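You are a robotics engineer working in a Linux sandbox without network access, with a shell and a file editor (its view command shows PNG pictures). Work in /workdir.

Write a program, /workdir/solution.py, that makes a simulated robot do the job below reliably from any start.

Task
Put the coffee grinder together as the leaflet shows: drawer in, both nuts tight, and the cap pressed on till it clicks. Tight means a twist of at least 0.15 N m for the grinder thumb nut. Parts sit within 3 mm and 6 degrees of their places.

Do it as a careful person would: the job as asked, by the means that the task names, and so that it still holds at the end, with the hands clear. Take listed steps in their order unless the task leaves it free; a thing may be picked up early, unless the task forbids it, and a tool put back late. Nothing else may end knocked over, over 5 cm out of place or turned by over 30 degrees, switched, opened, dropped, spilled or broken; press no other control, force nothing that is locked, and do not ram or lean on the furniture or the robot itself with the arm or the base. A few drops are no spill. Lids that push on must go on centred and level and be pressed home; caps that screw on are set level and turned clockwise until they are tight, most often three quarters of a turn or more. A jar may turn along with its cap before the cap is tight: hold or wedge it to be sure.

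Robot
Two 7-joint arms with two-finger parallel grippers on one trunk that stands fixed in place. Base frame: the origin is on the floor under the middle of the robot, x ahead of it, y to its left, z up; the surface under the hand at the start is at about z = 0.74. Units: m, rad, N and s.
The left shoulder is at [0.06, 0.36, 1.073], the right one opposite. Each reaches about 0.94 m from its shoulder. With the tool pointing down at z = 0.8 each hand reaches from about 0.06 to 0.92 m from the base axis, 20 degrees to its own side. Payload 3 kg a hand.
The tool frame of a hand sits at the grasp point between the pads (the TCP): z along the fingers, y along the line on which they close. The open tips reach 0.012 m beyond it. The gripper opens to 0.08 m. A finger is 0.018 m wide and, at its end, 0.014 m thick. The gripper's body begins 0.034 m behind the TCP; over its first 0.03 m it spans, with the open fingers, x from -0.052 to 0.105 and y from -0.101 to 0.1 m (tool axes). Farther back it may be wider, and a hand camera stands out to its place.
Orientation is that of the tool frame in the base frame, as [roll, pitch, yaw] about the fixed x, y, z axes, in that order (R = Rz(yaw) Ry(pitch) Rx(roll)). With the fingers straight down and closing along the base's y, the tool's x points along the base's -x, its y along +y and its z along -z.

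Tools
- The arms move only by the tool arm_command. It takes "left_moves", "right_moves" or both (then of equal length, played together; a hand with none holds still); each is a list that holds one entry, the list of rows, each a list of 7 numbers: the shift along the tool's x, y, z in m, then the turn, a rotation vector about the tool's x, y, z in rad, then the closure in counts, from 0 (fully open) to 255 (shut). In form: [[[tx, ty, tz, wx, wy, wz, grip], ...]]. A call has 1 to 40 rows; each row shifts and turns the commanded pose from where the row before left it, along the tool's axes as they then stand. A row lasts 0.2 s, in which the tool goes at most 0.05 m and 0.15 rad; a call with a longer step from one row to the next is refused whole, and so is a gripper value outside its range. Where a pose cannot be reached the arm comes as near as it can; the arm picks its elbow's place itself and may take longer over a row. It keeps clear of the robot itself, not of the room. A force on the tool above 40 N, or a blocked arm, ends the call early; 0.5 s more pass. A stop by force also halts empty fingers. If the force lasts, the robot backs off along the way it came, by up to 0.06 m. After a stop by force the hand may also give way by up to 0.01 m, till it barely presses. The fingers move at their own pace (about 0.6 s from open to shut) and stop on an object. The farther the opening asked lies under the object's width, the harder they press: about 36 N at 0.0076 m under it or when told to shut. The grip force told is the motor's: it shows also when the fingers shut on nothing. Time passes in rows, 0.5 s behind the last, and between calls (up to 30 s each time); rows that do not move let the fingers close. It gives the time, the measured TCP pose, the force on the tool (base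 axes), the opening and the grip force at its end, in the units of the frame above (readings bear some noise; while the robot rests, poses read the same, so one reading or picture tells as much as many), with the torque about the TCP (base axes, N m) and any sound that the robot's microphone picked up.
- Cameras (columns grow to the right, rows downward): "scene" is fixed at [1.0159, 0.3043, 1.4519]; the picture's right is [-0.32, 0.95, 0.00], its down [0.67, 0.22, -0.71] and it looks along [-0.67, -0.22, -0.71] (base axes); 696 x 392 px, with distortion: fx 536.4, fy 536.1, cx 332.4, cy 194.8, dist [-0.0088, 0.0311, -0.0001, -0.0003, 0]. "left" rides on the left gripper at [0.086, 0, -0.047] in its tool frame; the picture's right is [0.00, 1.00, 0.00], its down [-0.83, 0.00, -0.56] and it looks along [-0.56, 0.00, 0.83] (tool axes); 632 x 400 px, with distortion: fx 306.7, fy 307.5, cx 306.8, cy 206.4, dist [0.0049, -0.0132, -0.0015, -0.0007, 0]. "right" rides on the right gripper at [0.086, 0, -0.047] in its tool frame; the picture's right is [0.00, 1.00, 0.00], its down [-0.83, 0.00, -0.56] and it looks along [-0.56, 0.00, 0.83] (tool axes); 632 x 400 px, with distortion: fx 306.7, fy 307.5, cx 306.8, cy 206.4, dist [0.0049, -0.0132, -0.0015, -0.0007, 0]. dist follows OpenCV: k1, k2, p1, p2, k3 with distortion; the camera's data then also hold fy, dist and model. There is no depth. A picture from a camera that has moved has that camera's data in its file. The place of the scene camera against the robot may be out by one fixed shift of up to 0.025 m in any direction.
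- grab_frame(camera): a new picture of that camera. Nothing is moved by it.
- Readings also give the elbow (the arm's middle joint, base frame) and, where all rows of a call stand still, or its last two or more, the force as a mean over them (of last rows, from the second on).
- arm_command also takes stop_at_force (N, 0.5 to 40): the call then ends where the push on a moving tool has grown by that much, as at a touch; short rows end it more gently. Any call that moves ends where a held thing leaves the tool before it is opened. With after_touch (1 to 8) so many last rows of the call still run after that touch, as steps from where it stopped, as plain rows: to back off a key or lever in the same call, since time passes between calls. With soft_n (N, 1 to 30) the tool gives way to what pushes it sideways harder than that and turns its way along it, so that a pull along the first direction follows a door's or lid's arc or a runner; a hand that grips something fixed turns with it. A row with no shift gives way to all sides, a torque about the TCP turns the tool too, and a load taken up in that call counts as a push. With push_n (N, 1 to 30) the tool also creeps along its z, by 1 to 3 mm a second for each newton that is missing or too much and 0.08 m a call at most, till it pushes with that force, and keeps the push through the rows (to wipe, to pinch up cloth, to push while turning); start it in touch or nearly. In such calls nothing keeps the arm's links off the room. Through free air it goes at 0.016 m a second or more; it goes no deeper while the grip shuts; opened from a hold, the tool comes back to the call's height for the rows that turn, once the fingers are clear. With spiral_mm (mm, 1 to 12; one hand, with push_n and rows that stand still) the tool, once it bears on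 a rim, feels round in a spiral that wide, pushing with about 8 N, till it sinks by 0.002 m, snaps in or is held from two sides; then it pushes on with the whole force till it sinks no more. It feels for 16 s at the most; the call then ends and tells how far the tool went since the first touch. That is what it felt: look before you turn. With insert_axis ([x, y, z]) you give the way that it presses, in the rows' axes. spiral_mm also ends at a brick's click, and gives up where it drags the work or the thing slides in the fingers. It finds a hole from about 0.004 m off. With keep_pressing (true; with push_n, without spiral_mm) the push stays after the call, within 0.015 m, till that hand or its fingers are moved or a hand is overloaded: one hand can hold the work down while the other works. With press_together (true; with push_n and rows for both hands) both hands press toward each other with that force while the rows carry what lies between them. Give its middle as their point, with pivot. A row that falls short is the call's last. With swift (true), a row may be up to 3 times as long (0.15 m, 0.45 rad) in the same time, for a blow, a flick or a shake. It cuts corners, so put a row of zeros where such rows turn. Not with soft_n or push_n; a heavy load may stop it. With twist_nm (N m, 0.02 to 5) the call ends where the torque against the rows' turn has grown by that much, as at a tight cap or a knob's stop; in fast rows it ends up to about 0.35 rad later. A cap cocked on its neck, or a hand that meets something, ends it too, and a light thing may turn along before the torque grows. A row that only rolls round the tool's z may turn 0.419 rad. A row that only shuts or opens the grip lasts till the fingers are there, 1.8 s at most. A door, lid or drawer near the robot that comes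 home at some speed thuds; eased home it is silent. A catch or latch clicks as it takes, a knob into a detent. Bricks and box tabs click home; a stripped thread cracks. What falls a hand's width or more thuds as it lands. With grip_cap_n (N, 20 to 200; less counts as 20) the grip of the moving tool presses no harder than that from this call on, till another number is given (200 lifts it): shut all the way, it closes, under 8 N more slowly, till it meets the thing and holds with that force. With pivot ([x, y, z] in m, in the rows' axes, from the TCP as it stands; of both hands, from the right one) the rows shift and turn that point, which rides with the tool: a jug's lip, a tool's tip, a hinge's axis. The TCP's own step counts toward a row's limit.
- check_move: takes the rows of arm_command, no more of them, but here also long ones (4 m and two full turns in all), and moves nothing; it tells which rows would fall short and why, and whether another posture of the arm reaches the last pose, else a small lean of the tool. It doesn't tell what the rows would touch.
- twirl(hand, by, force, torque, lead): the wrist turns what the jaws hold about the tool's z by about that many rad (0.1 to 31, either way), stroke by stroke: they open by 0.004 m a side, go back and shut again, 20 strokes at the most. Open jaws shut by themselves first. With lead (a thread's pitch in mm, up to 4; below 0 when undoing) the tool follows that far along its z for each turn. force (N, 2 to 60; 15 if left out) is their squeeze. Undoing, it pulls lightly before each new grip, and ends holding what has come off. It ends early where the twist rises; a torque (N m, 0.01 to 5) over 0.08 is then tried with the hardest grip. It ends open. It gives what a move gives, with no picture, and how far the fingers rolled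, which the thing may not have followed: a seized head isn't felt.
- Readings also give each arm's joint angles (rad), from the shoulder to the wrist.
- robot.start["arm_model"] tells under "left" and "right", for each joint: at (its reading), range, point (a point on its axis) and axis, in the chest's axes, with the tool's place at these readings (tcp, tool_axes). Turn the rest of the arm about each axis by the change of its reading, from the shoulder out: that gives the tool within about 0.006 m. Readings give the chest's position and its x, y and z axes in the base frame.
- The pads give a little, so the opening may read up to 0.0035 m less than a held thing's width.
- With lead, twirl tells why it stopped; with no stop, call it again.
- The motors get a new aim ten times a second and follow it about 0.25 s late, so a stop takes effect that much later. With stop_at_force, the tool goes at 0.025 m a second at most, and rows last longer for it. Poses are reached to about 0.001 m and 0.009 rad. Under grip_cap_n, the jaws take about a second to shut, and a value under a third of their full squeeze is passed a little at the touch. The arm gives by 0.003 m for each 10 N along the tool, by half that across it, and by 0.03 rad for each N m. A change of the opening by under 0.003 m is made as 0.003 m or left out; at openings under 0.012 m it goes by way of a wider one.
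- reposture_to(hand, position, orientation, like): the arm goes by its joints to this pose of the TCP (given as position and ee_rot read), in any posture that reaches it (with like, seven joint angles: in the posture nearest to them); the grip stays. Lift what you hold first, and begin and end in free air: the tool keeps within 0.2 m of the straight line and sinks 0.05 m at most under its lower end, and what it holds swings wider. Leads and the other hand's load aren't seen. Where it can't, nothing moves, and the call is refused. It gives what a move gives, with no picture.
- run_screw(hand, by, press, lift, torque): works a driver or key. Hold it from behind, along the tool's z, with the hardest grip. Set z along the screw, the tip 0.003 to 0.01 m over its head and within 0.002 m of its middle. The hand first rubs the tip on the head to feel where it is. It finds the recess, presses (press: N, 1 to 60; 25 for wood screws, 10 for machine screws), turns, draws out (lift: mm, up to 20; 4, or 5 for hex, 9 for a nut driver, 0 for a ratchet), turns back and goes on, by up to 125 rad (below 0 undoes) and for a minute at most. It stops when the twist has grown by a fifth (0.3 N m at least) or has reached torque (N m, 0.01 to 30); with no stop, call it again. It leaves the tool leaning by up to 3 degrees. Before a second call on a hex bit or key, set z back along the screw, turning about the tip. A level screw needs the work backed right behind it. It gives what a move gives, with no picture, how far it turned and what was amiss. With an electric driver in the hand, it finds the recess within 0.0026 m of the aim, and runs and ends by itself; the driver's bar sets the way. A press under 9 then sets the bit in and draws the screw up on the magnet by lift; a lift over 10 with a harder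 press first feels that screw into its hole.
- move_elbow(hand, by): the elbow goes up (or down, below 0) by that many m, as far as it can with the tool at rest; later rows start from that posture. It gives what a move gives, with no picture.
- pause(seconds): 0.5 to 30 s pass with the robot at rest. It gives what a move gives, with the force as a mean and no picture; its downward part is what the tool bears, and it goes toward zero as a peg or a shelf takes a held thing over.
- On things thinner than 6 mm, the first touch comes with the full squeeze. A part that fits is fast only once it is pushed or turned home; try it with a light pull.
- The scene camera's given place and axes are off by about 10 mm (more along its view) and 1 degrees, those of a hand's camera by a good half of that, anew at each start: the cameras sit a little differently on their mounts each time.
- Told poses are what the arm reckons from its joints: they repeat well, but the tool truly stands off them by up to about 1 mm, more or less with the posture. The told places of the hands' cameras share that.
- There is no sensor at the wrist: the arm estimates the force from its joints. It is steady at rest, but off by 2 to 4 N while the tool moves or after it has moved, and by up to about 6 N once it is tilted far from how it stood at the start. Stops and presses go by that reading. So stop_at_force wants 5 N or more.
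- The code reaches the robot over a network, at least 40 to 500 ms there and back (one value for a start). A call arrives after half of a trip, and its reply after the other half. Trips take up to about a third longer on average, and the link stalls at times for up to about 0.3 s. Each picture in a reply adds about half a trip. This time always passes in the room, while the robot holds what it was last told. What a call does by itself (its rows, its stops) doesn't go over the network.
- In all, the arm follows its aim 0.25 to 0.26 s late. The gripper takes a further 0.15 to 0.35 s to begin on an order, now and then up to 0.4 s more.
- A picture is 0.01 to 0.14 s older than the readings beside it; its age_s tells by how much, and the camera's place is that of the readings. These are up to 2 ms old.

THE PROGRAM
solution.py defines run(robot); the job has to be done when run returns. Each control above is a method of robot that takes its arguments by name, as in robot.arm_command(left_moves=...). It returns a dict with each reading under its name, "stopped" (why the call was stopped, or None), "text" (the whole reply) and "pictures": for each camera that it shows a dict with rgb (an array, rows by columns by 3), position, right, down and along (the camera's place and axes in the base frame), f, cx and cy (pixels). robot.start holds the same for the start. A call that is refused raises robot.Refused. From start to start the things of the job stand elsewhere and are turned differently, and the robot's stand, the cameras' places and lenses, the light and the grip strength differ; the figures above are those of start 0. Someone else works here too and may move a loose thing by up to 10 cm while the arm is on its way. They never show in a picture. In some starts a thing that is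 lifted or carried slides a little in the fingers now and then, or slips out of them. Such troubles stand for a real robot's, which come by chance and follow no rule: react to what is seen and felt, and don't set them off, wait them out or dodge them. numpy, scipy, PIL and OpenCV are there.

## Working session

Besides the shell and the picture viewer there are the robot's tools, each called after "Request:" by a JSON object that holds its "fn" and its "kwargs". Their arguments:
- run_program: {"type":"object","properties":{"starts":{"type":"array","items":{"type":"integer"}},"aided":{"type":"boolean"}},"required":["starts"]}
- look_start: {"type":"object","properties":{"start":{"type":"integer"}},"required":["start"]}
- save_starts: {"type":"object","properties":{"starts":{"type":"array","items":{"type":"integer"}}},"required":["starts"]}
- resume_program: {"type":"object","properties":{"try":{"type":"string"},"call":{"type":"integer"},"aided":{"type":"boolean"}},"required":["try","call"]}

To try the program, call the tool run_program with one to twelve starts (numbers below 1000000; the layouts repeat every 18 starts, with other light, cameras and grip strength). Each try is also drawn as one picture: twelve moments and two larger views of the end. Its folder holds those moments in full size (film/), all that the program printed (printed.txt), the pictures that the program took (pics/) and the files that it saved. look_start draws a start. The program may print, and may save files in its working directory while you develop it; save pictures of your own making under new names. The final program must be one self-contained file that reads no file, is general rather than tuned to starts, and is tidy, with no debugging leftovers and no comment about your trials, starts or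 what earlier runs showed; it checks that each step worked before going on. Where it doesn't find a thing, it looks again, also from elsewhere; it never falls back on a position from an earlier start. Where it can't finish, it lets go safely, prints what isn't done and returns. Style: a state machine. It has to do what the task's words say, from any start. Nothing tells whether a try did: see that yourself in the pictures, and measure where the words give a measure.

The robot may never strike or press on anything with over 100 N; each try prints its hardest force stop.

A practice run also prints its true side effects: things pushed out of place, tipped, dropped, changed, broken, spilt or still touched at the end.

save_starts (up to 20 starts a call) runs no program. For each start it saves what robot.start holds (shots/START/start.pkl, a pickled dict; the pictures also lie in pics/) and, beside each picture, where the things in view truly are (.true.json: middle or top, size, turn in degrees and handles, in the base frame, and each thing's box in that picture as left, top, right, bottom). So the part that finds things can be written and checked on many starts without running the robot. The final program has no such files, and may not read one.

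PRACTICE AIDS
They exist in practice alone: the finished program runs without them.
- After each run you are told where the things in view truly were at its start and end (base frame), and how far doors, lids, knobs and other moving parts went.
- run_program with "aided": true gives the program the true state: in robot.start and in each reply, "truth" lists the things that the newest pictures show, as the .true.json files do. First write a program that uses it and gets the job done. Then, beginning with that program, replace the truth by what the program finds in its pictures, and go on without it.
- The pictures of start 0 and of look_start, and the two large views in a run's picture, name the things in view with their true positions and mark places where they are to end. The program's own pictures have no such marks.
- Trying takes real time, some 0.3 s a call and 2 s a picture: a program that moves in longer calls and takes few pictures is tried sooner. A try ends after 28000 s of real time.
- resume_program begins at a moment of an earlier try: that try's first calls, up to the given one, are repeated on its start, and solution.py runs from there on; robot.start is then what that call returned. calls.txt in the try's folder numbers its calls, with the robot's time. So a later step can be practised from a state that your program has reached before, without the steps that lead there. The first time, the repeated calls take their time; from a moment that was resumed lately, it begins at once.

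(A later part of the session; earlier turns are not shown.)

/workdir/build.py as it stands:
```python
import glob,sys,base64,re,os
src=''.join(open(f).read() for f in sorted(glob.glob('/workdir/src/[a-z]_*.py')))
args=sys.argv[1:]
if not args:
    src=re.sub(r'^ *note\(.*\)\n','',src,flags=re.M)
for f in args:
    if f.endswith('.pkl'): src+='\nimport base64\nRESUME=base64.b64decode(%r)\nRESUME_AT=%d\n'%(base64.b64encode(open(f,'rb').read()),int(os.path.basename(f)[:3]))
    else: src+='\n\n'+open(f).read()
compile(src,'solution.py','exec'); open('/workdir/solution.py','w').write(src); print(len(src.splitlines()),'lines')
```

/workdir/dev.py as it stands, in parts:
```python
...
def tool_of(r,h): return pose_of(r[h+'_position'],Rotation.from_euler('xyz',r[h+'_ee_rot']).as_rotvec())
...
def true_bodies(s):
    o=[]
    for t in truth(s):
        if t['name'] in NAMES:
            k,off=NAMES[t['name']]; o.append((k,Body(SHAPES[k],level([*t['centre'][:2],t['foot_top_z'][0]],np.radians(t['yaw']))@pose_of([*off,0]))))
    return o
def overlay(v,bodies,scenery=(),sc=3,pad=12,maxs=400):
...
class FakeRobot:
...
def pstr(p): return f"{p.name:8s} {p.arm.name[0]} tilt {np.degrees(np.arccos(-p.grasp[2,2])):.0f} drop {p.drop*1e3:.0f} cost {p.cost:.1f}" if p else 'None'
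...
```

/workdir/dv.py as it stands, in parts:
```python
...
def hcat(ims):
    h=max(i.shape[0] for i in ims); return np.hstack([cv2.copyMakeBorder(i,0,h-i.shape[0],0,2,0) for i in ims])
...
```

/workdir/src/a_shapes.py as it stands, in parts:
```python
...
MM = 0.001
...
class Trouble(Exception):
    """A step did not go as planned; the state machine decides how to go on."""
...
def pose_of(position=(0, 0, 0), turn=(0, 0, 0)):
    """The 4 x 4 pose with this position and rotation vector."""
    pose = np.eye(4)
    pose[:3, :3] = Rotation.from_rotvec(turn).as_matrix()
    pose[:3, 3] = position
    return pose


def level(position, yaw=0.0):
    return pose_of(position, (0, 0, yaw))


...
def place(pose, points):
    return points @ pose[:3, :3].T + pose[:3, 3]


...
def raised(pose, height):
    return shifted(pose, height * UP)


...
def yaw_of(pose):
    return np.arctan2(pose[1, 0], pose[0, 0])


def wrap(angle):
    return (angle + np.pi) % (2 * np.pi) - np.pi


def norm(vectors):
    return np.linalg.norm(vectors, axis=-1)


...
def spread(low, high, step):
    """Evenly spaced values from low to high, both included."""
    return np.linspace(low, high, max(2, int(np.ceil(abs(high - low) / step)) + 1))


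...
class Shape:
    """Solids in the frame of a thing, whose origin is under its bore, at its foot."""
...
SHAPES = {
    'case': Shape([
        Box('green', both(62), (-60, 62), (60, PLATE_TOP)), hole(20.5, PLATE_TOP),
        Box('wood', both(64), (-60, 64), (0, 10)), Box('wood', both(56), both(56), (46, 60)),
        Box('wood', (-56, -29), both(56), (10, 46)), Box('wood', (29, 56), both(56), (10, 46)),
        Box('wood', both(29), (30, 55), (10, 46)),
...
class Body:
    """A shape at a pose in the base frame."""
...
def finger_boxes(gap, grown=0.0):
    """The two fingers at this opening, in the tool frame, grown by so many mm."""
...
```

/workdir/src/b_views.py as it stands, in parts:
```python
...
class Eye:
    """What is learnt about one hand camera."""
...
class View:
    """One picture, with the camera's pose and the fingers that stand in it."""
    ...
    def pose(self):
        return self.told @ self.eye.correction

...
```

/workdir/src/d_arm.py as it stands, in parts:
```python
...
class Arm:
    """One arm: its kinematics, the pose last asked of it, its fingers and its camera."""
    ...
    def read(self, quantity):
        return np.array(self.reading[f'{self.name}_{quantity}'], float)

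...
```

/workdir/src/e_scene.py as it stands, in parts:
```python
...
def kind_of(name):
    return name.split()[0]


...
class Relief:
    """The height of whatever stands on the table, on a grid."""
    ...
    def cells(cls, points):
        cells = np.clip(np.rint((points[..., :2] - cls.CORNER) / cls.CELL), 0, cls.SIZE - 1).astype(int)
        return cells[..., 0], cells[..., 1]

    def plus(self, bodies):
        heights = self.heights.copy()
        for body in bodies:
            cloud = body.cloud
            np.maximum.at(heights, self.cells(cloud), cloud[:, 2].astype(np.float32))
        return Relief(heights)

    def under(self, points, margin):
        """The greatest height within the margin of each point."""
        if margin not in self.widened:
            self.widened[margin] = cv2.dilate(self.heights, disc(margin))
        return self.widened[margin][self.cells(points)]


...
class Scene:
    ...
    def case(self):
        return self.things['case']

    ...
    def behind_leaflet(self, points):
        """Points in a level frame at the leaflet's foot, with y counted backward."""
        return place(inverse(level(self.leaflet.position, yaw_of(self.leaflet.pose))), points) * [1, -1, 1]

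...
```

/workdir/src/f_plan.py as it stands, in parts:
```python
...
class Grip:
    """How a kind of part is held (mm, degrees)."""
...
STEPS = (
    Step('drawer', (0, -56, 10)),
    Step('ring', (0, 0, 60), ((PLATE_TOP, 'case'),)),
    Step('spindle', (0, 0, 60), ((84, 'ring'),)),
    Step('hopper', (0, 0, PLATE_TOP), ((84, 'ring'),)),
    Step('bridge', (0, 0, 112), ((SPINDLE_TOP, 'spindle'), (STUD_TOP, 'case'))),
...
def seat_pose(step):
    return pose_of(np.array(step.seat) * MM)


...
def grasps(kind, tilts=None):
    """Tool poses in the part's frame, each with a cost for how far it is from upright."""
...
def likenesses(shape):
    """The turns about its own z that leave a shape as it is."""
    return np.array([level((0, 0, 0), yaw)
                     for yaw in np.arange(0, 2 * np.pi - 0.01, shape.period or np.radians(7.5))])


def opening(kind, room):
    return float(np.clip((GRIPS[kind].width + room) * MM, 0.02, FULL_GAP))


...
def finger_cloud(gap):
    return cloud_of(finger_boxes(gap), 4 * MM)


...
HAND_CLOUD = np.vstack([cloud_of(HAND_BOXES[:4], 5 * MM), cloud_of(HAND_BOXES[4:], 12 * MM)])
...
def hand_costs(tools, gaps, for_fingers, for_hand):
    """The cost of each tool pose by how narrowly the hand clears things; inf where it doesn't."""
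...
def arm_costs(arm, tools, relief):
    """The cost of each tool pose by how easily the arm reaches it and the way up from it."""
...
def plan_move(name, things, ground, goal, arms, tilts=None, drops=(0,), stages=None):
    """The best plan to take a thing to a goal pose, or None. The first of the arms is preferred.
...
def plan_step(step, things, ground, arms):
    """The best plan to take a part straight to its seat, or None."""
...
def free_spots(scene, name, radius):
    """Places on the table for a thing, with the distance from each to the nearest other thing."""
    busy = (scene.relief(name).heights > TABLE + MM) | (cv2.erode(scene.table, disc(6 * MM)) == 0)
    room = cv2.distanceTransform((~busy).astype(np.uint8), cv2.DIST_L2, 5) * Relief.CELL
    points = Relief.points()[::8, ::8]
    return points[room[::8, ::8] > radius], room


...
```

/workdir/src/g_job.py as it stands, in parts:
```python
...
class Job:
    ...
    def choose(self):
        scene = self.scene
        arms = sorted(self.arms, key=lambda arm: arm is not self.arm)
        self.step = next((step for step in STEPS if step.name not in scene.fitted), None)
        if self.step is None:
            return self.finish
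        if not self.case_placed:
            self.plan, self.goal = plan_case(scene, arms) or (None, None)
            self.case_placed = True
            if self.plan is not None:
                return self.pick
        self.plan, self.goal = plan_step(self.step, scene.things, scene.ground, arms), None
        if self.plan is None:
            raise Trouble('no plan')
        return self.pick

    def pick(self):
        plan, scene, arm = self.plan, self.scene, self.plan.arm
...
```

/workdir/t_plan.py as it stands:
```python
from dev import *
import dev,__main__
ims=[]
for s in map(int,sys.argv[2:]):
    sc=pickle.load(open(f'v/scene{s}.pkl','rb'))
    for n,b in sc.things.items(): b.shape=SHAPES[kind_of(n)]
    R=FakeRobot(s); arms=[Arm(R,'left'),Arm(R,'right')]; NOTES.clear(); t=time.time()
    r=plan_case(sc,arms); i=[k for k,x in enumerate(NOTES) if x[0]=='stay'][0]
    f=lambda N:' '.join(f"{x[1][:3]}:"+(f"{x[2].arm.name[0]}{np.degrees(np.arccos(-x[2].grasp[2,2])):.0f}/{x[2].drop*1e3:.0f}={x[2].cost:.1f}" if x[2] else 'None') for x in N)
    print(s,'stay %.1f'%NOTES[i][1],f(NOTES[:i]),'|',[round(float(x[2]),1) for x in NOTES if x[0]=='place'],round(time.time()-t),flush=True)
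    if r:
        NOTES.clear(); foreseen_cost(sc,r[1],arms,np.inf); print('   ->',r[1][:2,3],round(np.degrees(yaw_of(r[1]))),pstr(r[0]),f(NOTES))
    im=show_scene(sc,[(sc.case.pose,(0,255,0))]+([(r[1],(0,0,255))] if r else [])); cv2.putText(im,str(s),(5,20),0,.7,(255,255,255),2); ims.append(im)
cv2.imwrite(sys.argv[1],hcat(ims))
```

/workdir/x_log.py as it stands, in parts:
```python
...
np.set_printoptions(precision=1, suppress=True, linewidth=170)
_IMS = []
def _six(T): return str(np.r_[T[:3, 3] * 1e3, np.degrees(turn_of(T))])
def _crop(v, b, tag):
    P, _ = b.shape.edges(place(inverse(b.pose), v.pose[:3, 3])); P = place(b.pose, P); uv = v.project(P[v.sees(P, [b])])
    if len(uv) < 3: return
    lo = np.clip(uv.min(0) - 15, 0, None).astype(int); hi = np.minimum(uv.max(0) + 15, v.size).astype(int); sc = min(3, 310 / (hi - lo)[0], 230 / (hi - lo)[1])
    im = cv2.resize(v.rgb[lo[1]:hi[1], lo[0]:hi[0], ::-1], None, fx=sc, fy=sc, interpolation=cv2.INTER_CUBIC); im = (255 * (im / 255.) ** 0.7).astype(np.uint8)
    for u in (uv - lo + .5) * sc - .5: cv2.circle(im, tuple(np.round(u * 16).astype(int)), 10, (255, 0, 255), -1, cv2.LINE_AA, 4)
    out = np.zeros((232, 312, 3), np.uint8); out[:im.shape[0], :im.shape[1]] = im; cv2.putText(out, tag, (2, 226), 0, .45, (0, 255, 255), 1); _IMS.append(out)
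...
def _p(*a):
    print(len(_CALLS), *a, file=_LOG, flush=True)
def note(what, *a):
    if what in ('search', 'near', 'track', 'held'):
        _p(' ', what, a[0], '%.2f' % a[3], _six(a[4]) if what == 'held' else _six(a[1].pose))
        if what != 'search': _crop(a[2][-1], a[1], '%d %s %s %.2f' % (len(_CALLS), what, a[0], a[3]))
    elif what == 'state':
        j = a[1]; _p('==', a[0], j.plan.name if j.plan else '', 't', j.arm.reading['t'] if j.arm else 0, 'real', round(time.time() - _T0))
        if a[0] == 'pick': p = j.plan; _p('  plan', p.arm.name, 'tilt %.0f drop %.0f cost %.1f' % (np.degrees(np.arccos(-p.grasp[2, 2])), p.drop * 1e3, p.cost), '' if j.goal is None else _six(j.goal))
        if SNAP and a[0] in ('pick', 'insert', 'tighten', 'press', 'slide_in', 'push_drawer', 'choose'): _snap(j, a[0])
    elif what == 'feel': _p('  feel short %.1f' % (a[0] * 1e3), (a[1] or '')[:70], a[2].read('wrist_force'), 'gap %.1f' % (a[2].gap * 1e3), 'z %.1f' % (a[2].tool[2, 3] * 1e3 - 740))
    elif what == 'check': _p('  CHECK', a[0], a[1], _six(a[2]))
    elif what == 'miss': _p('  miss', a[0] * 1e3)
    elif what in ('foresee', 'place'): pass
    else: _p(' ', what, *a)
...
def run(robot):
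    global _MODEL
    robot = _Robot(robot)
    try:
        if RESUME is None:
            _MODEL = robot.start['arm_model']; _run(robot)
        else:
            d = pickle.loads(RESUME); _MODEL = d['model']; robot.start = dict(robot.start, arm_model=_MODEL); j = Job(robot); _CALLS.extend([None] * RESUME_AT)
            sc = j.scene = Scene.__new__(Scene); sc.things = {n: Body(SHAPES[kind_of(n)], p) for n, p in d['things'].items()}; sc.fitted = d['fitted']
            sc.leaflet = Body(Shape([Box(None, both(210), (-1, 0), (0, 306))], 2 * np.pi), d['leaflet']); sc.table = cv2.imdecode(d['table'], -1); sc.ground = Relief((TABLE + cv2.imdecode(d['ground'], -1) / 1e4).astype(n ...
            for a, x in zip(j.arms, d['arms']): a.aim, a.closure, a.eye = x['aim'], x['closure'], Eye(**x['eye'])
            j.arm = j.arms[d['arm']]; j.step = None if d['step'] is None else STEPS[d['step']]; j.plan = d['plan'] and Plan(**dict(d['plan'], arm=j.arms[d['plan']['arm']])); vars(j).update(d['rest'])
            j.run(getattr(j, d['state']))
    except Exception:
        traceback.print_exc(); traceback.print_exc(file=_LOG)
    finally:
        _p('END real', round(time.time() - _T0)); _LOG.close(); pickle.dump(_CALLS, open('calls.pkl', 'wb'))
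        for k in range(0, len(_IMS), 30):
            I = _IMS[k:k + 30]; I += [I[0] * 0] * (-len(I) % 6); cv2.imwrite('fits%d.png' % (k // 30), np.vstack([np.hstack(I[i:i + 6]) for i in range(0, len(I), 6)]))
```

```bash
cd /workdir; python3 - <<'EOF'
p='t_plan.py'; s=open(p).read()
s=s.replace("    R=FakeRobot(s);","    print('yaw err',[(k,round(np.degrees(wrap(yaw_of(b.pose)-yaw_of(sc.things[k].pose))),1)) for k,b in true_bodies(s) if k in('case','drawer','crank')])\n    R=FakeRobot(s);")
s=s.replace("""{np.degrees(np.arccos(-x[2].grasp[2,2])):.0f}/""","""{np.degrees(np.arcsin(x[2].grasp[2,0])):.0f},{np.degrees(np.arcsin(x[2].grasp[2,1])):.0f}/""")
open(p,'w').write(s)
EOF
export OMP_NUM_THREADS=1
(python3 t_plan.py v/p1.png 0 1 2 3 4 5 > v/o1.txt 2>&1 &  python3 t_plan.py v/p2.png 6 7 8 9 10 11 12 > v/o2.txt 2>&1; wait); cat v/o1.txt v/o2.txt | sed 's/np.float64//g'
```

```text
yaw err [('case', (0.1)), ('drawer', (0.5)), ('crank', (-0.2))]
0 stay inf dra:None | [28.4, 27.8, inf, inf, inf] 20
   -> [ 0.54 -0.02] -135 case     l tilt 0 drop 0 cost 0.0 dra:l-0,0/0=0.7 rin:l-0,0/0=0.5 spi:l-0,0/0=0.0 hop:l36,0/4=3.8 bri:None nut:l-0,0/0=1.0 nut:l-0,0/0=0.9 spa:l-0,0/0=1.3 cra:l-0,0/0=1.3 cap:l15,0/0=1.5
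yaw err [('case', (0.3)), ('drawer', (0.2)), ('crank', (0.1))]
1 stay inf dra:None | [29.5, inf] 7
   -> [ 0.57 -0.04] -92 case     l tilt 0 drop 0 cost 0.1 dra:l-0,0/0=1.4 rin:l-0,0/0=1.2 spi:l-0,0/0=0.3 hop:l36,0/4=3.8 bri:None nut:l-0,0/0=0.8 nut:l-0,0/0=0.8 spa:l-0,0/0=1.2 cra:l-0,0/0=1.3 cap:l-0,0/0=1.6
yaw err [('case', (-0.1)), ('drawer', (0.3)), ('crank', (-0.4))]
2 stay inf dra:None | [inf, inf, inf, inf, inf, inf, inf, inf, 31.9, 31.3, inf] 14
   -> [0.73 0.19] -94 case     l tilt 0 drop 0 cost 0.1 dra:l-0,0/0=1.5 rin:l15,0/0=2.4 spi:l-0,0/0=0.0 hop:l36,0/4=3.7 bri:None nut:l-0,0/0=1.0 nut:l-0,0/0=0.4 spa:l30,0/0=2.0 cra:l20,0/0=1.7 cap:l15,0/0=1.5
yaw err [('case', (-0.4)), ('drawer', (0.5)), ('crank', (-0.4))]
3 stay inf dra:None | [inf, inf, inf, inf, inf, inf, inf, inf, inf] 3
yaw err [('case', (-0.2)), ('drawer', (0.2)), ('crank', (0.3))]
4 stay 23.0 dra:l-0,0/0=0.6 rin:l-0,0/0=0.4 spi:l-0,0/0=0.0 hop:l36,0/4=3.7 bri:None nut:l-0,0/0=0.8 nut:l-0,0/0=0.8 spa:l30,0/0=1.7 cra:l-0,0/0=1.3 cap:l15,0/0=1.5 | [inf, inf, inf, inf] 15
yaw err [('case', (0.3)), ('drawer', (0.5)), ('crank', (0.0))]
5 stay inf dra:None | [40.5, inf, inf, inf, inf, 28.2] 18
   -> [ 0.52 -0.11] 177 case     l tilt 0 drop 0 cost 0.1 dra:l-0,0/0=0.6 rin:l-0,0/0=1.1 spi:l-0,0/0=0.0 hop:l36,0/4=3.7 bri:None nut:l-0,0/0=0.4 nut:r-0,0/0=1.2 spa:l-0,0/0=1.2 cra:l-0,0/0=1.5 cap:l-0,0/0=1.2
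yaw err [('case', (-0.3)), ('drawer', (0.0)), ('crank', (0.1))]
6 stay 36.3 dra:l-0,0/0=1.4 rin:l-0,0/0=1.6 spi:l15,0/0=0.3 hop:r42,0/8=4.9 bri:None nut:l-0,0/0=0.4 nut:None spa:l-0,0/0=1.2 cra:l-0,0/0=1.3 cap:l-0,0/0=1.2 | [inf, inf, inf, inf, inf, inf] 26
yaw err [('case', (0.4)), ('drawer', (-0.1)), ('crank', (-0.1))]
7 stay inf dra:None | [37.7, inf, inf] 10
   -> [ 0.48 -0.09] -172 case     l tilt 0 drop 0 cost 0.1 dra:l-0,0/0=1.6 rin:l-0,0/0=1.1 spi:l-0,0/0=0.2 hop:l36,0/4=3.7 bri:l30,9/8=6.2 nut:None nut:l-0,0/0=3.4 spa:l15,0/0=1.5 cra:l-0,0/0=1.3 cap:l-0,0/0=1.4
yaw err [('case', (0.4)), ('drawer', (-0.0)), ('crank', (0.5))]
8 stay inf dra:None | [31.5, 30.8, inf, 29.7, inf, inf] 29
   -> [ 0.55 -0.  ] 172 case     l tilt 0 drop 0 cost 0.1 dra:l-0,0/0=1.8 rin:r-0,0/0=1.2 spi:l-0,0/0=0.0 hop:l36,0/4=3.7 bri:None nut:l-0,0/0=0.5 nut:l-0,0/0=0.7 spa:l-0,0/0=1.3 cra:r-0,0/0=2.1 cap:l-0,0/0=1.2
yaw err [('case', (-0.2)), ('drawer', (0.4)), ('crank', (0.5))]
9 stay 38.9 dra:l15,0/0=3.3 rin:l-0,0/0=1.0 spi:l15,0/0=0.3 hop:l42,0/8=4.6 bri:None nut:l-0,0/0=0.5 nut:r-0,0/0=2.5 spa:l-0,0/0=1.2 cra:None cap:l15,0/0=1.5 | [inf, inf, inf, inf, inf, inf] 18
yaw err [('case', (0.2)), ('drawer', (0.3)), ('crank', (-0.3))]
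10 stay inf dra:None | [inf, 38.1] 7
   -> [ 0.72 -0.09] -162 case     r tilt 0 drop 0 cost 1.0 dra:l-0,0/0=0.7 rin:r-0,0/0=1.2 spi:l15,0/0=0.5 hop:r36,0/4=4.8 bri:l30,0/8=5.5 nut:None nut:l-0,0/0=0.7 spa:l42,0/0=3.2 cra:r-0,0/0=2.0 cap:l15,0/0=1.5
yaw err [('case', (-0.6)), ('drawer', (-0.0)), ('crank', (-0.1))]
11 stay inf dra:None | [inf, 18.6] 6
   -> [ 0.54 -0.  ] 56 case     l tilt 0 drop 0 cost 0.0 dra:l-0,0/0=0.9 rin:l-0,0/0=0.4 spi:l15,0/0=0.3 hop:l42,0/8=4.2 bri:l30,0/8=2.8 nut:l-0,0/0=0.5 nut:l-0,0/0=0.4 spa:l-0,0/0=1.2 cra:l20,0/0=1.6 cap:l-0,0/0=1.2
yaw err [('case', (-0.3)), ('drawer', (-0.2)), ('crank', (-0.1))]
12 stay inf dra:None | [19.6] 7
   -> [ 0.54 -0.  ] 6 case     l tilt 0 drop 0 cost 0.1 dra:l-0,0/0=1.4 rin:r-0,0/0=1.2 spi:l15,0/0=0.3 hop:l36,0/4=3.7 bri:l15,0/8=2.2 nut:l-0,0/0=0.8 nut:l-0,0/0=0.4 spa:l-0,0/0=1.2 cra:l-0,0/0=1.5 cap:l15,0/0=1.6
```

```bash
cd /workdir; cat > t_br.py <<'EOF'
from dev import *
import dev,__main__
for s in (0,2,9):
    sc=pickle.load(open(f'v/scene{s}.pkl','rb'))
    for n,b in sc.things.items(): b.shape=SHAPES[kind_of(n)]
    things=dict(sc.things)
    for st in STEPS[:4]: things[st.name]=Body(things[st.name].shape,sc.case.pose@seat_pose(st))
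    body=things['bridge']; others=sc.ground.plus([b for n,b in things.items() if n!='bridge']); here=others.plus([body]); turns=likenesses(body.shape)
    print(s,sc.behind_leaflet(body.position)*1e3, np.degrees(np.arcsin(sc.leaflet.pose[2,1])))
    goal=sc.case.pose@seat_pose(STEPS[4])
    for g,t in list(grasps('bridge',(0,))):
        for T,rel,tag in ((body.pose@g,here,'pick'),(raised(goal,.011)@g,others,'put')):
            P=place(T,HAND_CLOUD); d=P[:,2]-rel.under(P,.0015); F=place(T,finger_cloud(opening('bridge',14))); e=F[:,2]-others.under(F,.0015)
            print('  ',tag,round(t,2),'hand %.1f'%(d.min()*1e3),HAND_CLOUD[d.argmin()]*1e3,'fing %.1f'%(e.min()*1e3),end=' | ')
        print()
EOF
OMP_NUM_THREADS=1 python3 t_br.py
```

```text
0 [-210.42  -54.02   11.99] 29.69312982698235
   pick 0.0 hand -29.1 [  21. -101.  -34.] fing 12.0 |    put 0.0 hand 5.0 [ -2.33   2.46 -34.  ] fing 17.4 | 
   pick 0.79 hand -53.4 [  21. -101.  -34.] fing 7.2 |    put 0.79 hand 5.6 [ -2.33   7.39 -34.  ] fing 16.0 | 
   pick 0.79 hand -0.6 [  21. -101.  -34.] fing 7.2 |    put 0.79 hand 5.6 [ -2.33  -7.39 -34.  ] fing 17.4 | 
   pick 1.4 hand -71.8 [  21. -101.  -34.] fing 3.6 |    put 1.4 hand 6.6 [ -2.33   7.39 -34.  ] fing 8.1 | 
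   pick 1.4 hand 23.5 [  21. -101.  -34.] fing 3.6 |    put 1.4 hand 6.6 [  2.33  -7.39 -34.  ] fing 8.1 | 
2 [-141.46  -43.64   11.99] 29.421983128733217
   pick 0.0 hand -51.2 [ 21. 101. -34.] fing 12.0 |    put 0.0 hand 5.0 [  2.33   2.46 -34.  ] fing 15.0 | 
   pick 0.79 hand -20.0 [ 21. 101. -34.] fing 7.2 |    put 0.79 hand 4.9 [ -2.33   2.46 -34.  ] fing 16.9 | 
   pick 0.79 hand -75.5 [ 21. 101. -34.] fing 7.2 |    put 0.79 hand 4.9 [ -2.33  -2.46 -34.  ] fing 13.6 | 
   pick 1.4 hand -9.4 [110. -14. -82.] fing 3.6 |    put 1.4 hand 5.4 [ -2.33   7.39 -34.  ] fing 5.9 | 
   pick 1.4 hand -94.0 [ 21. 101. -34.] fing 3.6 |    put 1.4 hand 6.6 [  2.33  -7.39 -34.  ] fing 13.1 | 
9 [-125.7   -50.82   11.99] 29.9062762703599
   pick 0.0 hand -35.7 [ 21. 101. -34.] fing 12.0 |    put 0.0 hand 5.0 [  2.33  -2.46 -34.  ] fing 15.0 | 
   pick 0.79 hand -7.4 [ 21. 101. -34.] fing 7.2 |    put 0.79 hand 5.6 [ -2.33   7.39 -34.  ] fing 16.0 | 
   pick 0.79 hand -59.9 [ 16.33 101.   -34.  ] fing 7.2 |    put 0.79 hand 4.9 [  2.33  -2.46 -34.  ] fing 15.0 | 
   pick 1.4 hand 19.1 [ 11.67 101.   -34.  ] fing 3.6 |    put 1.4 hand 6.6 [ -2.33   7.39 -34.  ] fing 8.1 | 
   pick 1.4 hand -78.2 [ 21. 101. -34.] fing 3.6 |    put 1.4 hand 5.4 [  2.33  -7.39 -34.  ] fing 8.1 | 
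```

```bash
cd /workdir; cat > t_br.py <<'EOF'
from dev import *
import dev,__main__
for s in (0,2,9):
    sc=pickle.load(open(f'v/scene{s}.pkl','rb'))
    for n,b in sc.things.items(): b.shape=SHAPES[kind_of(n)]
    R=FakeRobot(s); arms=[Arm(R,'left'),Arm(R,'right')]
    things=dict(sc.things)
    for st in STEPS[:4]: things[st.name]=Body(things[st.name].shape,sc.case.pose@seat_pose(st))
    body=things['bridge']; others=sc.ground.plus([b for n,b in things.items() if n!='bridge']); here=others.plus([body]); turns=likenesses(body.shape)
    goal=sc.case.pose@seat_pose(STEPS[4]); there=others.plus([Body(body.shape,goal)])
    for g,t in list(grasps('bridge',(0,)))[3:]:
        T=body.pose@turns@g
        print(s,t,'pick',hand_costs(T,(opening('bridge',14),.02),others,here),[arm_costs(a,T,others) for a in arms])
        T=raised(goal,11*MM)@turns@g
        print('   put',hand_costs(T,(opening('bridge',8),.02),others,there),[arm_costs(a,T,others) for a in arms])
    print(pstr(plan_step(STEPS[4],things,sc.ground,arms)))
EOF
OMP_NUM_THREADS=1 python3 t_br.py; grep -n "bridge" src/f_plan.py
```

```text
0 1.3962634015954636 pick [inf 0.4] [array([0.09, 0.27]), array([1.04, 0.57])]
   put [inf inf] [array([0.01,  inf]), array([ inf, 0.01])]
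0 1.3962634015954636 pick [0.4 inf] [array([0.3 , 0.04]), array([0.6, inf])]
   put [inf inf] [array([0.01,  inf]), array([ inf, 0.01])]
None
2 1.3962634015954636 pick [inf inf] [array([0.09, 0.07]), array([0.05, 0.72])]
   put [inf inf] [array([0.09, 0.07]), array([0.06, 0.04])]
2 1.3962634015954636 pick [inf  3.] [array([0.05, 0.04]), array([0.78, 0.08])]
   put [inf inf] [array([0.06, 0.04]), array([0.08, 0.07])]
None
9 1.3962634015954636 pick [0.4 inf] [array([0.08, 0.07]), array([0.05, 0.03])]
   put [inf inf] [array([ 0., inf]), array([ inf, 0.01])]
9 1.3962634015954636 pick [inf 0.4] [array([0.06, 0.04]), array([0.26, 0.07])]
   put [inf inf] [array([0.02,  inf]), array([ inf, 0.01])]
None
25:    'bridge': Grip(20, ((0, 0, 6),), 0, tilts=(0, 15, 30), drops=(8, 11), leans=(0, 9, -9, 16, -16)),
48:    Step('bridge', (0, 0, 112), ((SPINDLE_TOP, 'spindle'), (STUD_TOP, 'case'))),
```

```bash
cd /workdir; python3 - <<'EOF'
p='src/f_plan.py'; s=open(p).read()
s=s.replace("""    'bridge': Grip(20, ((0, 0, 6),), 0, tilts=(0, 15, 30), drops=(8, 11), leans=(0, 9, -9, 16, -16)),""",
"""    'bridge': Grip(20, ((0, 0, 6), (19, 0, 6), (-19, 0, 6)), 0, tilts=(0, 18), drops=(0, 8, 11),
                   leans=(0, 7, -7, 13, -13, 19, -19)),""")
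s+='''

def plan_aside(step, scene, arms):
    """A plan and a goal to stand a part where its seat can be reached from; None if there is none."""
    body = scene.things[step.name]
    spots, room = free_spots(scene, step.name, body.shape.radius + 0.01)
    far = np.max([norm(spots[:, :2] - arm.shoulder[:2]) for arm in arms], 0)
    costs = 30 * np.maximum(body.shape.radius + 0.04 - room[Relief.cells(spots)], 0) + 3 * far
    yaws = spread(0, body.shape.period, np.pi / 2)[:-1]
    centre = body.shape.middle * [1, 1, 0]
    best, tried = None, 0
    while len(spots) and tried < (6 if best else 24):
        spot = spots[costs.argmin()]
        for goal in (level(spot, yaw) @ pose_of(-centre) for yaw in yaws):
            first = plan_move(step.name, scene.things, scene.ground, goal, arms)
            then = first and plan_step(step, {**scene.things, step.name: Body(body.shape, goal)}, scene.ground, arms)
            if then and (best is None or first.cost + then.cost < best[0]):
                best = first.cost + then.cost, first, goal
        tried += 1
        others = norm(spots - spot) > 0.05
        spots, costs = spots[others], costs[others]
    return best and best[1:]
'''
open(p,'w').write(s)
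p='src/g_job.py'; s=open(p).read()
s=s.replace("""        if self.plan is None:
            raise Trouble('no plan')
""","""        if self.plan is None:
            self.plan, self.goal = plan_aside(self.step, scene, arms) or (None, None)
        if self.plan is None:
            raise Trouble('no plan')
""")
open(p,'w').write(s)
EOF
export OMP_NUM_THREADS=1
(python3 t_plan.py v/p1.png 0 1 2 3 4 5 > v/o1.txt 2>&1 &  python3 t_plan.py v/p2.png 6 7 8 9 10 11 12 > v/o2.txt 2>&1; wait); cat v/o1.txt v/o2.txt | grep -v 'yaw err'; python3 build.py x_log.py
```

```text
0 stay inf dra:None | [19.7] 7
   -> [ 0.51 -0.04] 180 case     l tilt 0 drop 0 cost 0.1 dra:l-0,0/0=0.6 rin:l-0,0/0=0.5 spi:l-0,0/0=0.0 hop:l36,0/4=3.8 bri:l18,-7/8=3.3 nut:l-0,0/0=1.0 nut:l-0,0/0=0.9 spa:l30,0/0=1.8 cra:l-0,0/0=1.3 cap:l15,0/0=1.5
1 stay inf dra:None | [21.8] 7
   -> [ 0.57 -0.04] -92 case     l tilt 0 drop 0 cost 0.1 dra:l-0,0/0=1.4 rin:l-0,0/0=1.2 spi:l-0,0/0=0.3 hop:l36,0/4=3.8 bri:l18,13/8=4.3 nut:l-0,0/0=0.8 nut:l-0,0/0=0.8 spa:l-0,0/0=1.2 cra:l-0,0/0=1.3 cap:l-0,0/0=1.6
2 stay inf dra:None | [inf, inf, inf, inf, inf, inf, inf, inf, 26.6, 25.7, inf] 14
   -> [0.73 0.19] -94 case     l tilt 0 drop 0 cost 0.1 dra:l-0,0/0=1.5 rin:l15,0/0=2.4 spi:l-0,0/0=0.0 hop:l36,0/4=3.7 bri:l18,13/8=6.4 nut:l-0,0/0=1.0 nut:l-0,0/0=0.4 spa:l30,0/0=2.0 cra:l20,0/0=1.7 cap:l15,0/0=1.5
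3 stay inf dra:None | [inf, inf, inf, inf, inf, inf, inf, inf, inf] 3
4 stay 16.4 dra:l-0,0/0=0.6 rin:l-0,0/0=0.4 spi:l-0,0/0=0.0 hop:l36,0/4=3.7 bri:l18,7/8=5.4 nut:l-0,0/0=0.8 nut:l-0,0/0=0.8 spa:l30,0/0=1.7 cra:l-0,0/0=1.3 cap:l15,0/0=1.5 | [] 6
5 stay inf dra:None | [33.5, inf, inf, inf, inf, 21.3] 18
   -> [ 0.52 -0.11] 177 case     l tilt 0 drop 0 cost 0.1 dra:l-0,0/0=0.6 rin:l-0,0/0=1.1 spi:l-0,0/0=0.0 hop:l36,0/4=3.7 bri:l18,7/8=5.0 nut:l-0,0/0=0.4 nut:r-0,0/0=1.2 spa:l-0,0/0=1.2 cra:l-0,0/0=1.5 cap:l-0,0/0=1.2
6 stay 36.3 dra:l-0,0/0=1.4 rin:l-0,0/0=1.6 spi:l15,0/0=0.3 hop:r42,0/8=4.9 bri:None nut:l-0,0/0=0.4 nut:None spa:l-0,0/0=1.2 cra:l-0,0/0=1.3 cap:l-0,0/0=1.2 | [inf, inf, inf, inf, inf, inf] 25
7 stay inf dra:None | [34.7, 34.2, inf] 13
   -> [ 0.54 -0.09] 158 case     l tilt 0 drop 0 cost 0.1 dra:l15,0/0=4.2 rin:l-0,0/0=1.1 spi:l-0,0/0=0.2 hop:l36,0/4=3.8 bri:l18,7/8=3.2 nut:None nut:l-0,0/0=0.4 spa:l15,0/0=1.5 cra:l-0,0/0=1.3 cap:l-0,0/0=1.4
8 stay inf dra:None | [28.0, 25.6, inf, 24.5, inf, inf] 29
   -> [ 0.55 -0.  ] 172 case     l tilt 0 drop 0 cost 0.1 dra:l-0,0/0=1.8 rin:r-0,0/0=1.2 spi:l-0,0/0=0.0 hop:l36,0/4=3.7 bri:l-0,19/8=6.8 nut:l-0,0/0=0.5 nut:l-0,0/0=0.7 spa:l-0,0/0=1.3 cra:r-0,0/0=2.1 cap:l-0,0/0=1.2
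9 stay 30.9 dra:l15,0/0=3.3 rin:l-0,0/0=1.0 spi:l15,0/0=0.3 hop:l42,0/8=4.6 bri:l18,13/8=3.9 nut:l-0,0/0=0.5 nut:r-0,0/0=2.5 spa:l-0,0/0=1.2 cra:None cap:l15,0/0=1.5 | [inf, inf, inf, inf, inf, inf] 19
10 stay inf dra:None | [inf, 35.3] 9
   -> [ 0.72 -0.09] -162 case     r tilt 0 drop 0 cost 1.0 dra:l-0,0/0=0.7 rin:r-0,0/0=1.2 spi:l15,0/0=0.5 hop:r36,0/4=4.8 bri:l18,0/8=2.7 nut:None nut:l-0,0/0=0.7 spa:l42,0/0=3.2 cra:r-0,0/0=2.0 cap:l15,0/0=1.5
11 stay inf dra:None | [inf, 18.5] 7
   -> [ 0.54 -0.  ] 56 case     l tilt 0 drop 0 cost 0.0 dra:l-0,0/0=0.9 rin:l-0,0/0=0.4 spi:l15,0/0=0.3 hop:l42,0/8=4.2 bri:l18,0/8=2.7 nut:l-0,0/0=0.5 nut:l-0,0/0=0.4 spa:l-0,0/0=1.2 cra:l20,0/0=1.6 cap:l-0,0/0=1.2
12 stay inf dra:None | [19.6] 8
   -> [ 0.54 -0.  ] 6 case     l tilt 0 drop 0 cost 0.1 dra:l-0,0/0=1.4 rin:r-0,0/0=1.2 spi:l15,0/0=0.3 hop:l36,0/4=3.7 bri:l18,0/8=2.2 nut:l-0,0/0=0.8 nut:l-0,0/0=0.4 spa:l-0,0/0=1.2 cra:l-0,0/0=1.5 cap:l15,0/0=1.6
1779 lines
```

Request:
{"fn": "run_program", "kwargs": {"starts": [4,0]}}

```text
start 4: the program ran to its end; ended at 112 s after 35 calls; force stops 0; side effects: cg drawer is still touched; picture: runs/010_start4/film.png
truly, at the start (base frame, m): grinder case middle [0.614, -0.002, 0.805], turned 178.0 degrees; grounds drawer middle [0.583, 0.205, 0.758], turned -108.0 degrees; grinding ring middle [0.474, 0.137, 0.752], turned 3.0 degrees; grinder spindle middle [0.727, -0.002, 0.798], turned -178.0 degrees; brass hopper middle [0.748, 0.153, 0.758], turned 50.0 degrees; green bridge middle [0.464, -0.043, 0.756], turned 163.0 degrees; black spacer middle [0.361, 0.157, 0.75], turned -111.0 degrees; grinder crank middle [0.429, 0.047, 0.759], turned 46.0 degrees; grinder thumb nut middle [0.742, 0.063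, 0.747], turned -10.0 degrees; grinder thumb nut middle [0.565, 0.121, 0.747], turned 170.0 degrees; red dome cap middle [0.418, 0.177, 0.748], turned 153.0 degrees; grinder leaflet middle [0.594, -0.19, 0.873], turned 180.0 degrees; spindle block middle [0.727, -0.002, 0.75], turned -178.0 degrees; bridge rest middle [0.464, -0.043, 0.746], turned 163.0 degrees; box leaflet middle [0.68, -0.406, 0.873], turned 0.0 degrees; centre cap middle [0.92, -0.025, 0.748], turned 180.0 degrees
truly, at the end (base frame, m): grinder case middle [0.614, -0.002, 0.805], turned 178.0 degrees; grounds drawer middle [0.619, 0.119, 0.819], turned 179.0 degrees; grinding ring middle [0.474, 0.137, 0.752], turned 3.0 degrees; grinder spindle middle [0.727, -0.002, 0.798], turned -178.0 degrees; brass hopper middle [0.748, 0.153, 0.758], turned 50.0 degrees; green bridge middle [0.464, -0.043, 0.756], turned 163.0 degrees; grinder crank middle [0.429, 0.047, 0.759], turned 46.0 degrees; grinder thumb nut middle [0.742, 0.063, 0.747], turned -10.0 degrees; grinder thumb nut middle [0.565, 0.121, 0.747], turned 170.0 degrees; spindle block middle [0.727, -0.002, 0.75], turned -178.0 degrees; bridge rest middle [0.464, -0.043, 0.746], turned 163.0 degrees; grinder leaflet middle [0.594, -0.19, 0.873], turned 180.0 degrees; centre cap middle [0.92, -0.025, 0.748], turned 180.0 degrees; clock thumb nut middle [0.98, -0.025, 0.747], turned 180.0 degrees; short hour hand middle [0.954, -0.085, 0.745], turned 180.0 degrees; long minute hand middle [0.947, -0.135, 0.745], turned 90.0 degrees
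Trouble: the case is not where it was

start 0: the program ran to its end; ended at 135 s after 50 calls; force stops 0; side effects: cg drawer is still touched; picture: runs/010_start0/film.png
truly, at the start (base frame, m): grinder case middle [0.513, -0.052, 0.805], turned -90.0 degrees; grounds drawer middle [0.476, 0.104, 0.758], turned -127.0 degrees; grinding ring middle [0.33, -0.009, 0.752], turned -113.0 degrees; grinder spindle middle [0.632, -0.095, 0.798], turned 180.0 degrees; brass hopper middle [0.654, 0.035, 0.758], turned -9.0 degrees; green bridge middle [0.32, -0.092, 0.756], turned -161.0 degrees; black spacer middle [0.4, 0.01, 0.75], turned 27.0 degrees; grinder crank middle [0.643, 0.161, 0.759], turned 29.0 degrees; grinder thumb nut middle [0.439, 0.199, 0.747], turned 69.0 degrees; grinder thumb nut middle [0.38, 0.111, 0.747], turned -43.0 degrees; red dome cap middle [0.349, 0.049, 0.748], turned 176.0 degrees; grinder leaflet middle [0.533, -0.242, 0.873], turned -179.0 degrees; box leaflet middle [0.58, -0.456, 0.873], turned 0.0 degrees; spindle block middle [0.632, -0.095, 0.75], turned 180.0 degrees; bridge rest middle [0.32, -0.092, 0.746], turned -161.0 degrees; enamel clock face middle [0.845, -0.275, 0.754], turned 180.0 degrees
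truly, at the end (base frame, m): grinder case middle [0.505, -0.043, 0.805], turned -180.0 degrees; grounds drawer middle [0.505, 0.078, 0.818], turned -180.0 degrees; grinding ring middle [0.33, -0.009, 0.752], turned -113.0 degrees; grinder spindle middle [0.632, -0.095, 0.798], turned 180.0 degrees; brass hopper middle [0.654, 0.035, 0.758], turned -9.0 degrees; green bridge middle [0.32, -0.092, 0.756], turned -161.0 degrees; black spacer middle [0.4, 0.01, 0.75], turned 27.0 degrees; grinder crank middle [0.643, 0.161, 0.759], turned 29.0 degrees; grinder thumb nut middle [0.439, 0.199, 0.747], turned 69.0 degrees; grinder thumb nut middle [0.38, 0.111, 0.747], turned -43.0 degrees; red dome cap middle [0.349, 0.049, 0.748], turned 176.0 degrees; spindle block middle [0.632, -0.095, 0.75], turned 180.0 degrees; bridge rest middle [0.32, -0.092, 0.746], turned -161.0 degrees; grinder leaflet middle [0.533, -0.242, 0.873], turned -179.0 degrees
Trouble: the case is not where it was
```

```bash
cd /workdir; grep -v search runs/010_start4/log.txt | cut -c1-330; echo; grep -v search runs/010_start0/log.txt | cut -c1-200
```

```text
0 == survey  t 0 real 0
26 == choose  t 64.2 real 280
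26   stay 16.386274981130597
26 == pick drawer t 64.2 real 286
26   plan left tilt 0 drop 0 cost 0.6 
28   near drawer 0.56 [ 556.2  214.1  740.6    0.    -0.  -108.2]
30   feel short 0.3  [-2.4  1.9  0.1] gap 69.0 z 34.4
31   track drawer 0.61 [ 557.1  213.9  740.1    0.2   -0.2 -108.3]
31   miss [-0.4  0.3  1. ]
33 == slide_in drawer t 107.4 real 434
35   held drawer 0.74 [-0.1  0.5  0.4  0.8  0.   0. ]
35   track case 0.00 [614.5  -0.6 740.    0.    0.  178.2]
35 END real 461

0 == survey  t 0 real 0
26 == choose  t 57.3 real 260
26   stay inf
26 == pick case t 57.3 real 267
26   plan left tilt 0 drop 0 cost 0.1 [506. -40. 740.   0.   0. 180.]
28   near case 0.76 [511.5 -51.  739.8   0.    0.  -90.1]
30   feel short 0.2  [-1.2  1.5 -1.8] gap 54.0 z 74.3
31   track case 0.73 [511.5 -51.  739.9   0.   -0.  -90.1]
31   miss [0.1 0.7 0.5]
33 == set_down case t 101.0 real 416
36   held case 0.80 [-0.5 -0.3  0.1 -0.   0.3  0.2]
37   feel short -0.8  [-1.7  1.1 -9.7] gap 41.3 z 77.8
38     text: stopped in row 3 (left hand): the force on the tool changed by as much as was asked; the commanded pose now lies on the row's line, as far along as the tool got
38   feel short 1.7 stopped in row 3 (left hand): the force on the tool changed by as much [-1.2  1.3 -8.3] gap 41.3 z 74.5
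41   near case 0.82 [ 506.1  -40.1  740.    -0.     0.  -179.9]
41 == choose case t 118.2 real 515
41 == pick drawer t 118.2 real 515
41   plan left tilt 0 drop 0 cost 0.6 
43   near drawer 0.66 [ 454.3  121.5  740.6    0.    -0.  -127.4]
45   feel short -0.2  [-0.8  1.3  0. ] gap 69.4 z 33.3
46   track drawer 0.69 [ 454.8  121.2  740.4    0.1   -0.2 -127.4]
46   miss [-0.4  0.1 -0.1]
48 == slide_in drawer t 131.2 real 555
50   held drawer 0.74 [-0.3  0.7 -0.7  0.6  0.  -0.1]
50   track case 0.00 [ 506.1  -40.1  740.    -0.    -0.  -179.9]
50 END real 569
```

View /workdir/runs/010_start0/fits0.png

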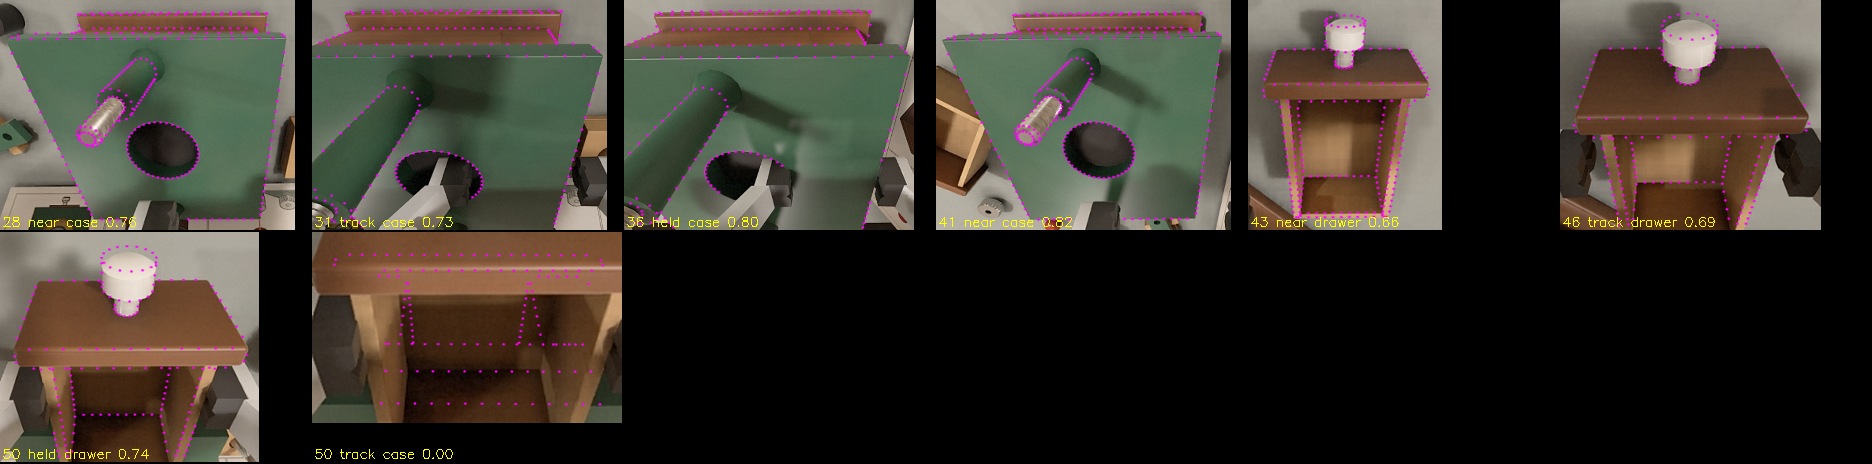

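```bash
cd /workdir; ls runs/010_start0 runs/010_start0/pics runs/010_start0/snaps | head -70 | tr '\n' ' '; cat runs/010_start0/pics/$(ls runs/010_start0/pics | grep json | tail -1) | head -c 900; echo; head -5 runs/010_start0/calls.txt | cut -c1-200
```

```text
runs/010_start0: calls.pkl calls.txt film film.png fits0.png log.txt pics printed.txt snaps solution.py  runs/010_start0/pics: 000_left.json 000_left.png 000_right.json 000_right.png 000_scene.json 000_scene.png 006_right.json 006_right.png 009_right.json 009_right.png 012_right.json 012_right.png 014_right.json 014_right.png 018_left.json 018_left.png 021_left.json 021_left.png 024_left.json 024_left.png 026_left.json 026_left.png 029_left.json 029_left.png 031_left.json 031_left.png 034_left.json 034_left.png 037_left.json 037_left.png 040_left.json 040_left.png 047_left.json 047_left.png 053_left.json 053_left.png 056_left.json 056_left.png 059_left.json 059_left.png 064_left.json 064_left.png  runs/010_start0/snaps: 026_choose.pkl 026_pick.pkl 041_choose.pkl 041_pick.pkl 048_slide_in.pkl {"position": [0.5055, 0.173, 0.8804], "right": [1.0, 0.0064, -0.0053], "down": [0.0082, -0.8242, 0.5662], "along": [-0.0008, -0.5662, -0.8242], "f": 306.7, "cx": 306.8, "cy": 206.4, "fy": 307.5, "dist": [0.0049, -0.0132, -0.0015, -0.0007, 0], "model": "radial", "age_s": 0.101}
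1 1.3 s arm_command
2 2.2 s arm_command
3 6.5 s arm_command
4 9.2 s arm_command
5 9.4 s grab_frame
```

```bash
cd /workdir; python3 - <<'EOF'
p='x_log.py'; s=open(p).read()
s=s.replace("        if what != 'search': _crop(","        if what != 'search': _NOTES.append(dict(call=len(_CALLS), what=what, name=a[0], pose=a[1].pose.copy(), score=a[3], views=[_pack(v) for v in a[2]], things={n: b.pose.copy() for n, b in _JOB[0].scene.things.items()}))\n        if what != 'search': _crop(")
s=s.replace("        j = a[1]; _p('=='","        j = _JOB[0] = a[1]; _p('=='")
s=s.replace("_IMS = []\n","""_IMS = []; _NOTES = []; _JOB = [None]; _PACKED = {}
def _pack(v):
    if v not in _PACKED: _PACKED[v] = dict({k: x for k, x in vars(v).items() if k not in ('image', 'rgb', 'features', 'eye', 'fingers')}, png=cv2.imencode('.png', v.rgb)[1], correction=v.eye.correction, white=v.eye.white, gap=2 * (v.fingers.shape.solids[3].low[1] + .0015))
    return _PACKED[v]
""")
s=s.replace("pickle.dump(_CALLS, open('calls.pkl', 'wb'))","pickle.dump(_CALLS, open('calls.pkl', 'wb')); pickle.dump(_NOTES, open('notes.pkl', 'wb'))")
open(p,'w').write(s)
p='dev.py'; s=open(p).read()
s+='''
def unpack(d):
    v=View.__new__(View); vars(v).update({k:x for k,x in d.items() if k not in('png','correction','white','gap')}); v.eye=Eye(d['correction'],d['white']); v.rgb=cv2.imdecode(d['png'],-1)
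    v.image=cv2.GaussianBlur(v.rgb.astype(np.float32),(0,0),0.6); v.features=None; v.fingers=Body(Shape(finger_boxes(d['gap'],1.5),0),v.tool); return v
def load_notes(run):
    N=pickle.load(open(f'/workdir/runs/{run}/notes.pkl','rb')); cache={}
    for n in N:
        n['views']=[cache.get(id(d)) or cache.setdefault(id(d),unpack(d)) for d in n['views']]; n['body']=Body(SHAPES[kind_of(n['name'])],n['pose']); n['others']=[Body(SHAPES[kind_of(k)],p) for k,p in n['things'].items() if k!=n['name']]
    return N
'''
open(p,'w').write(s)
EOF
cat > t_dr.py <<'EOF'
from dev import *
d=pickle.load(open('runs/010_start0/snaps/048_slide_in.pkl','rb')); C=pickle.load(open('runs/010_start0/calls.pkl','rb')); eye=Eye(**d['arms'][0]['eye'])
V=[]
for n,c in ((56,42),(59,45)):
    j=json.load(open(f'runs/010_start0/pics/{n:03d}_left.json')); j['rgb']=cv2.imread(f'runs/010_start0/pics/{n:03d}_left.png')[...,::-1]; r=C[c-1][2]; V.append(View(eye,j,tool_of(r,'left'),r['left_finger_gap']))
b=Body(SHAPES['drawer'],d['things']['drawer'])
cv2.imwrite('v/a.png',hcat([overlay(v,[b],sc=4,maxs=900) for v in V])); pickle.dump((V,b.pose),open('v/dr.pkl','wb'))
EOF
python3 t_dr.py
```

```text
(no output)
```

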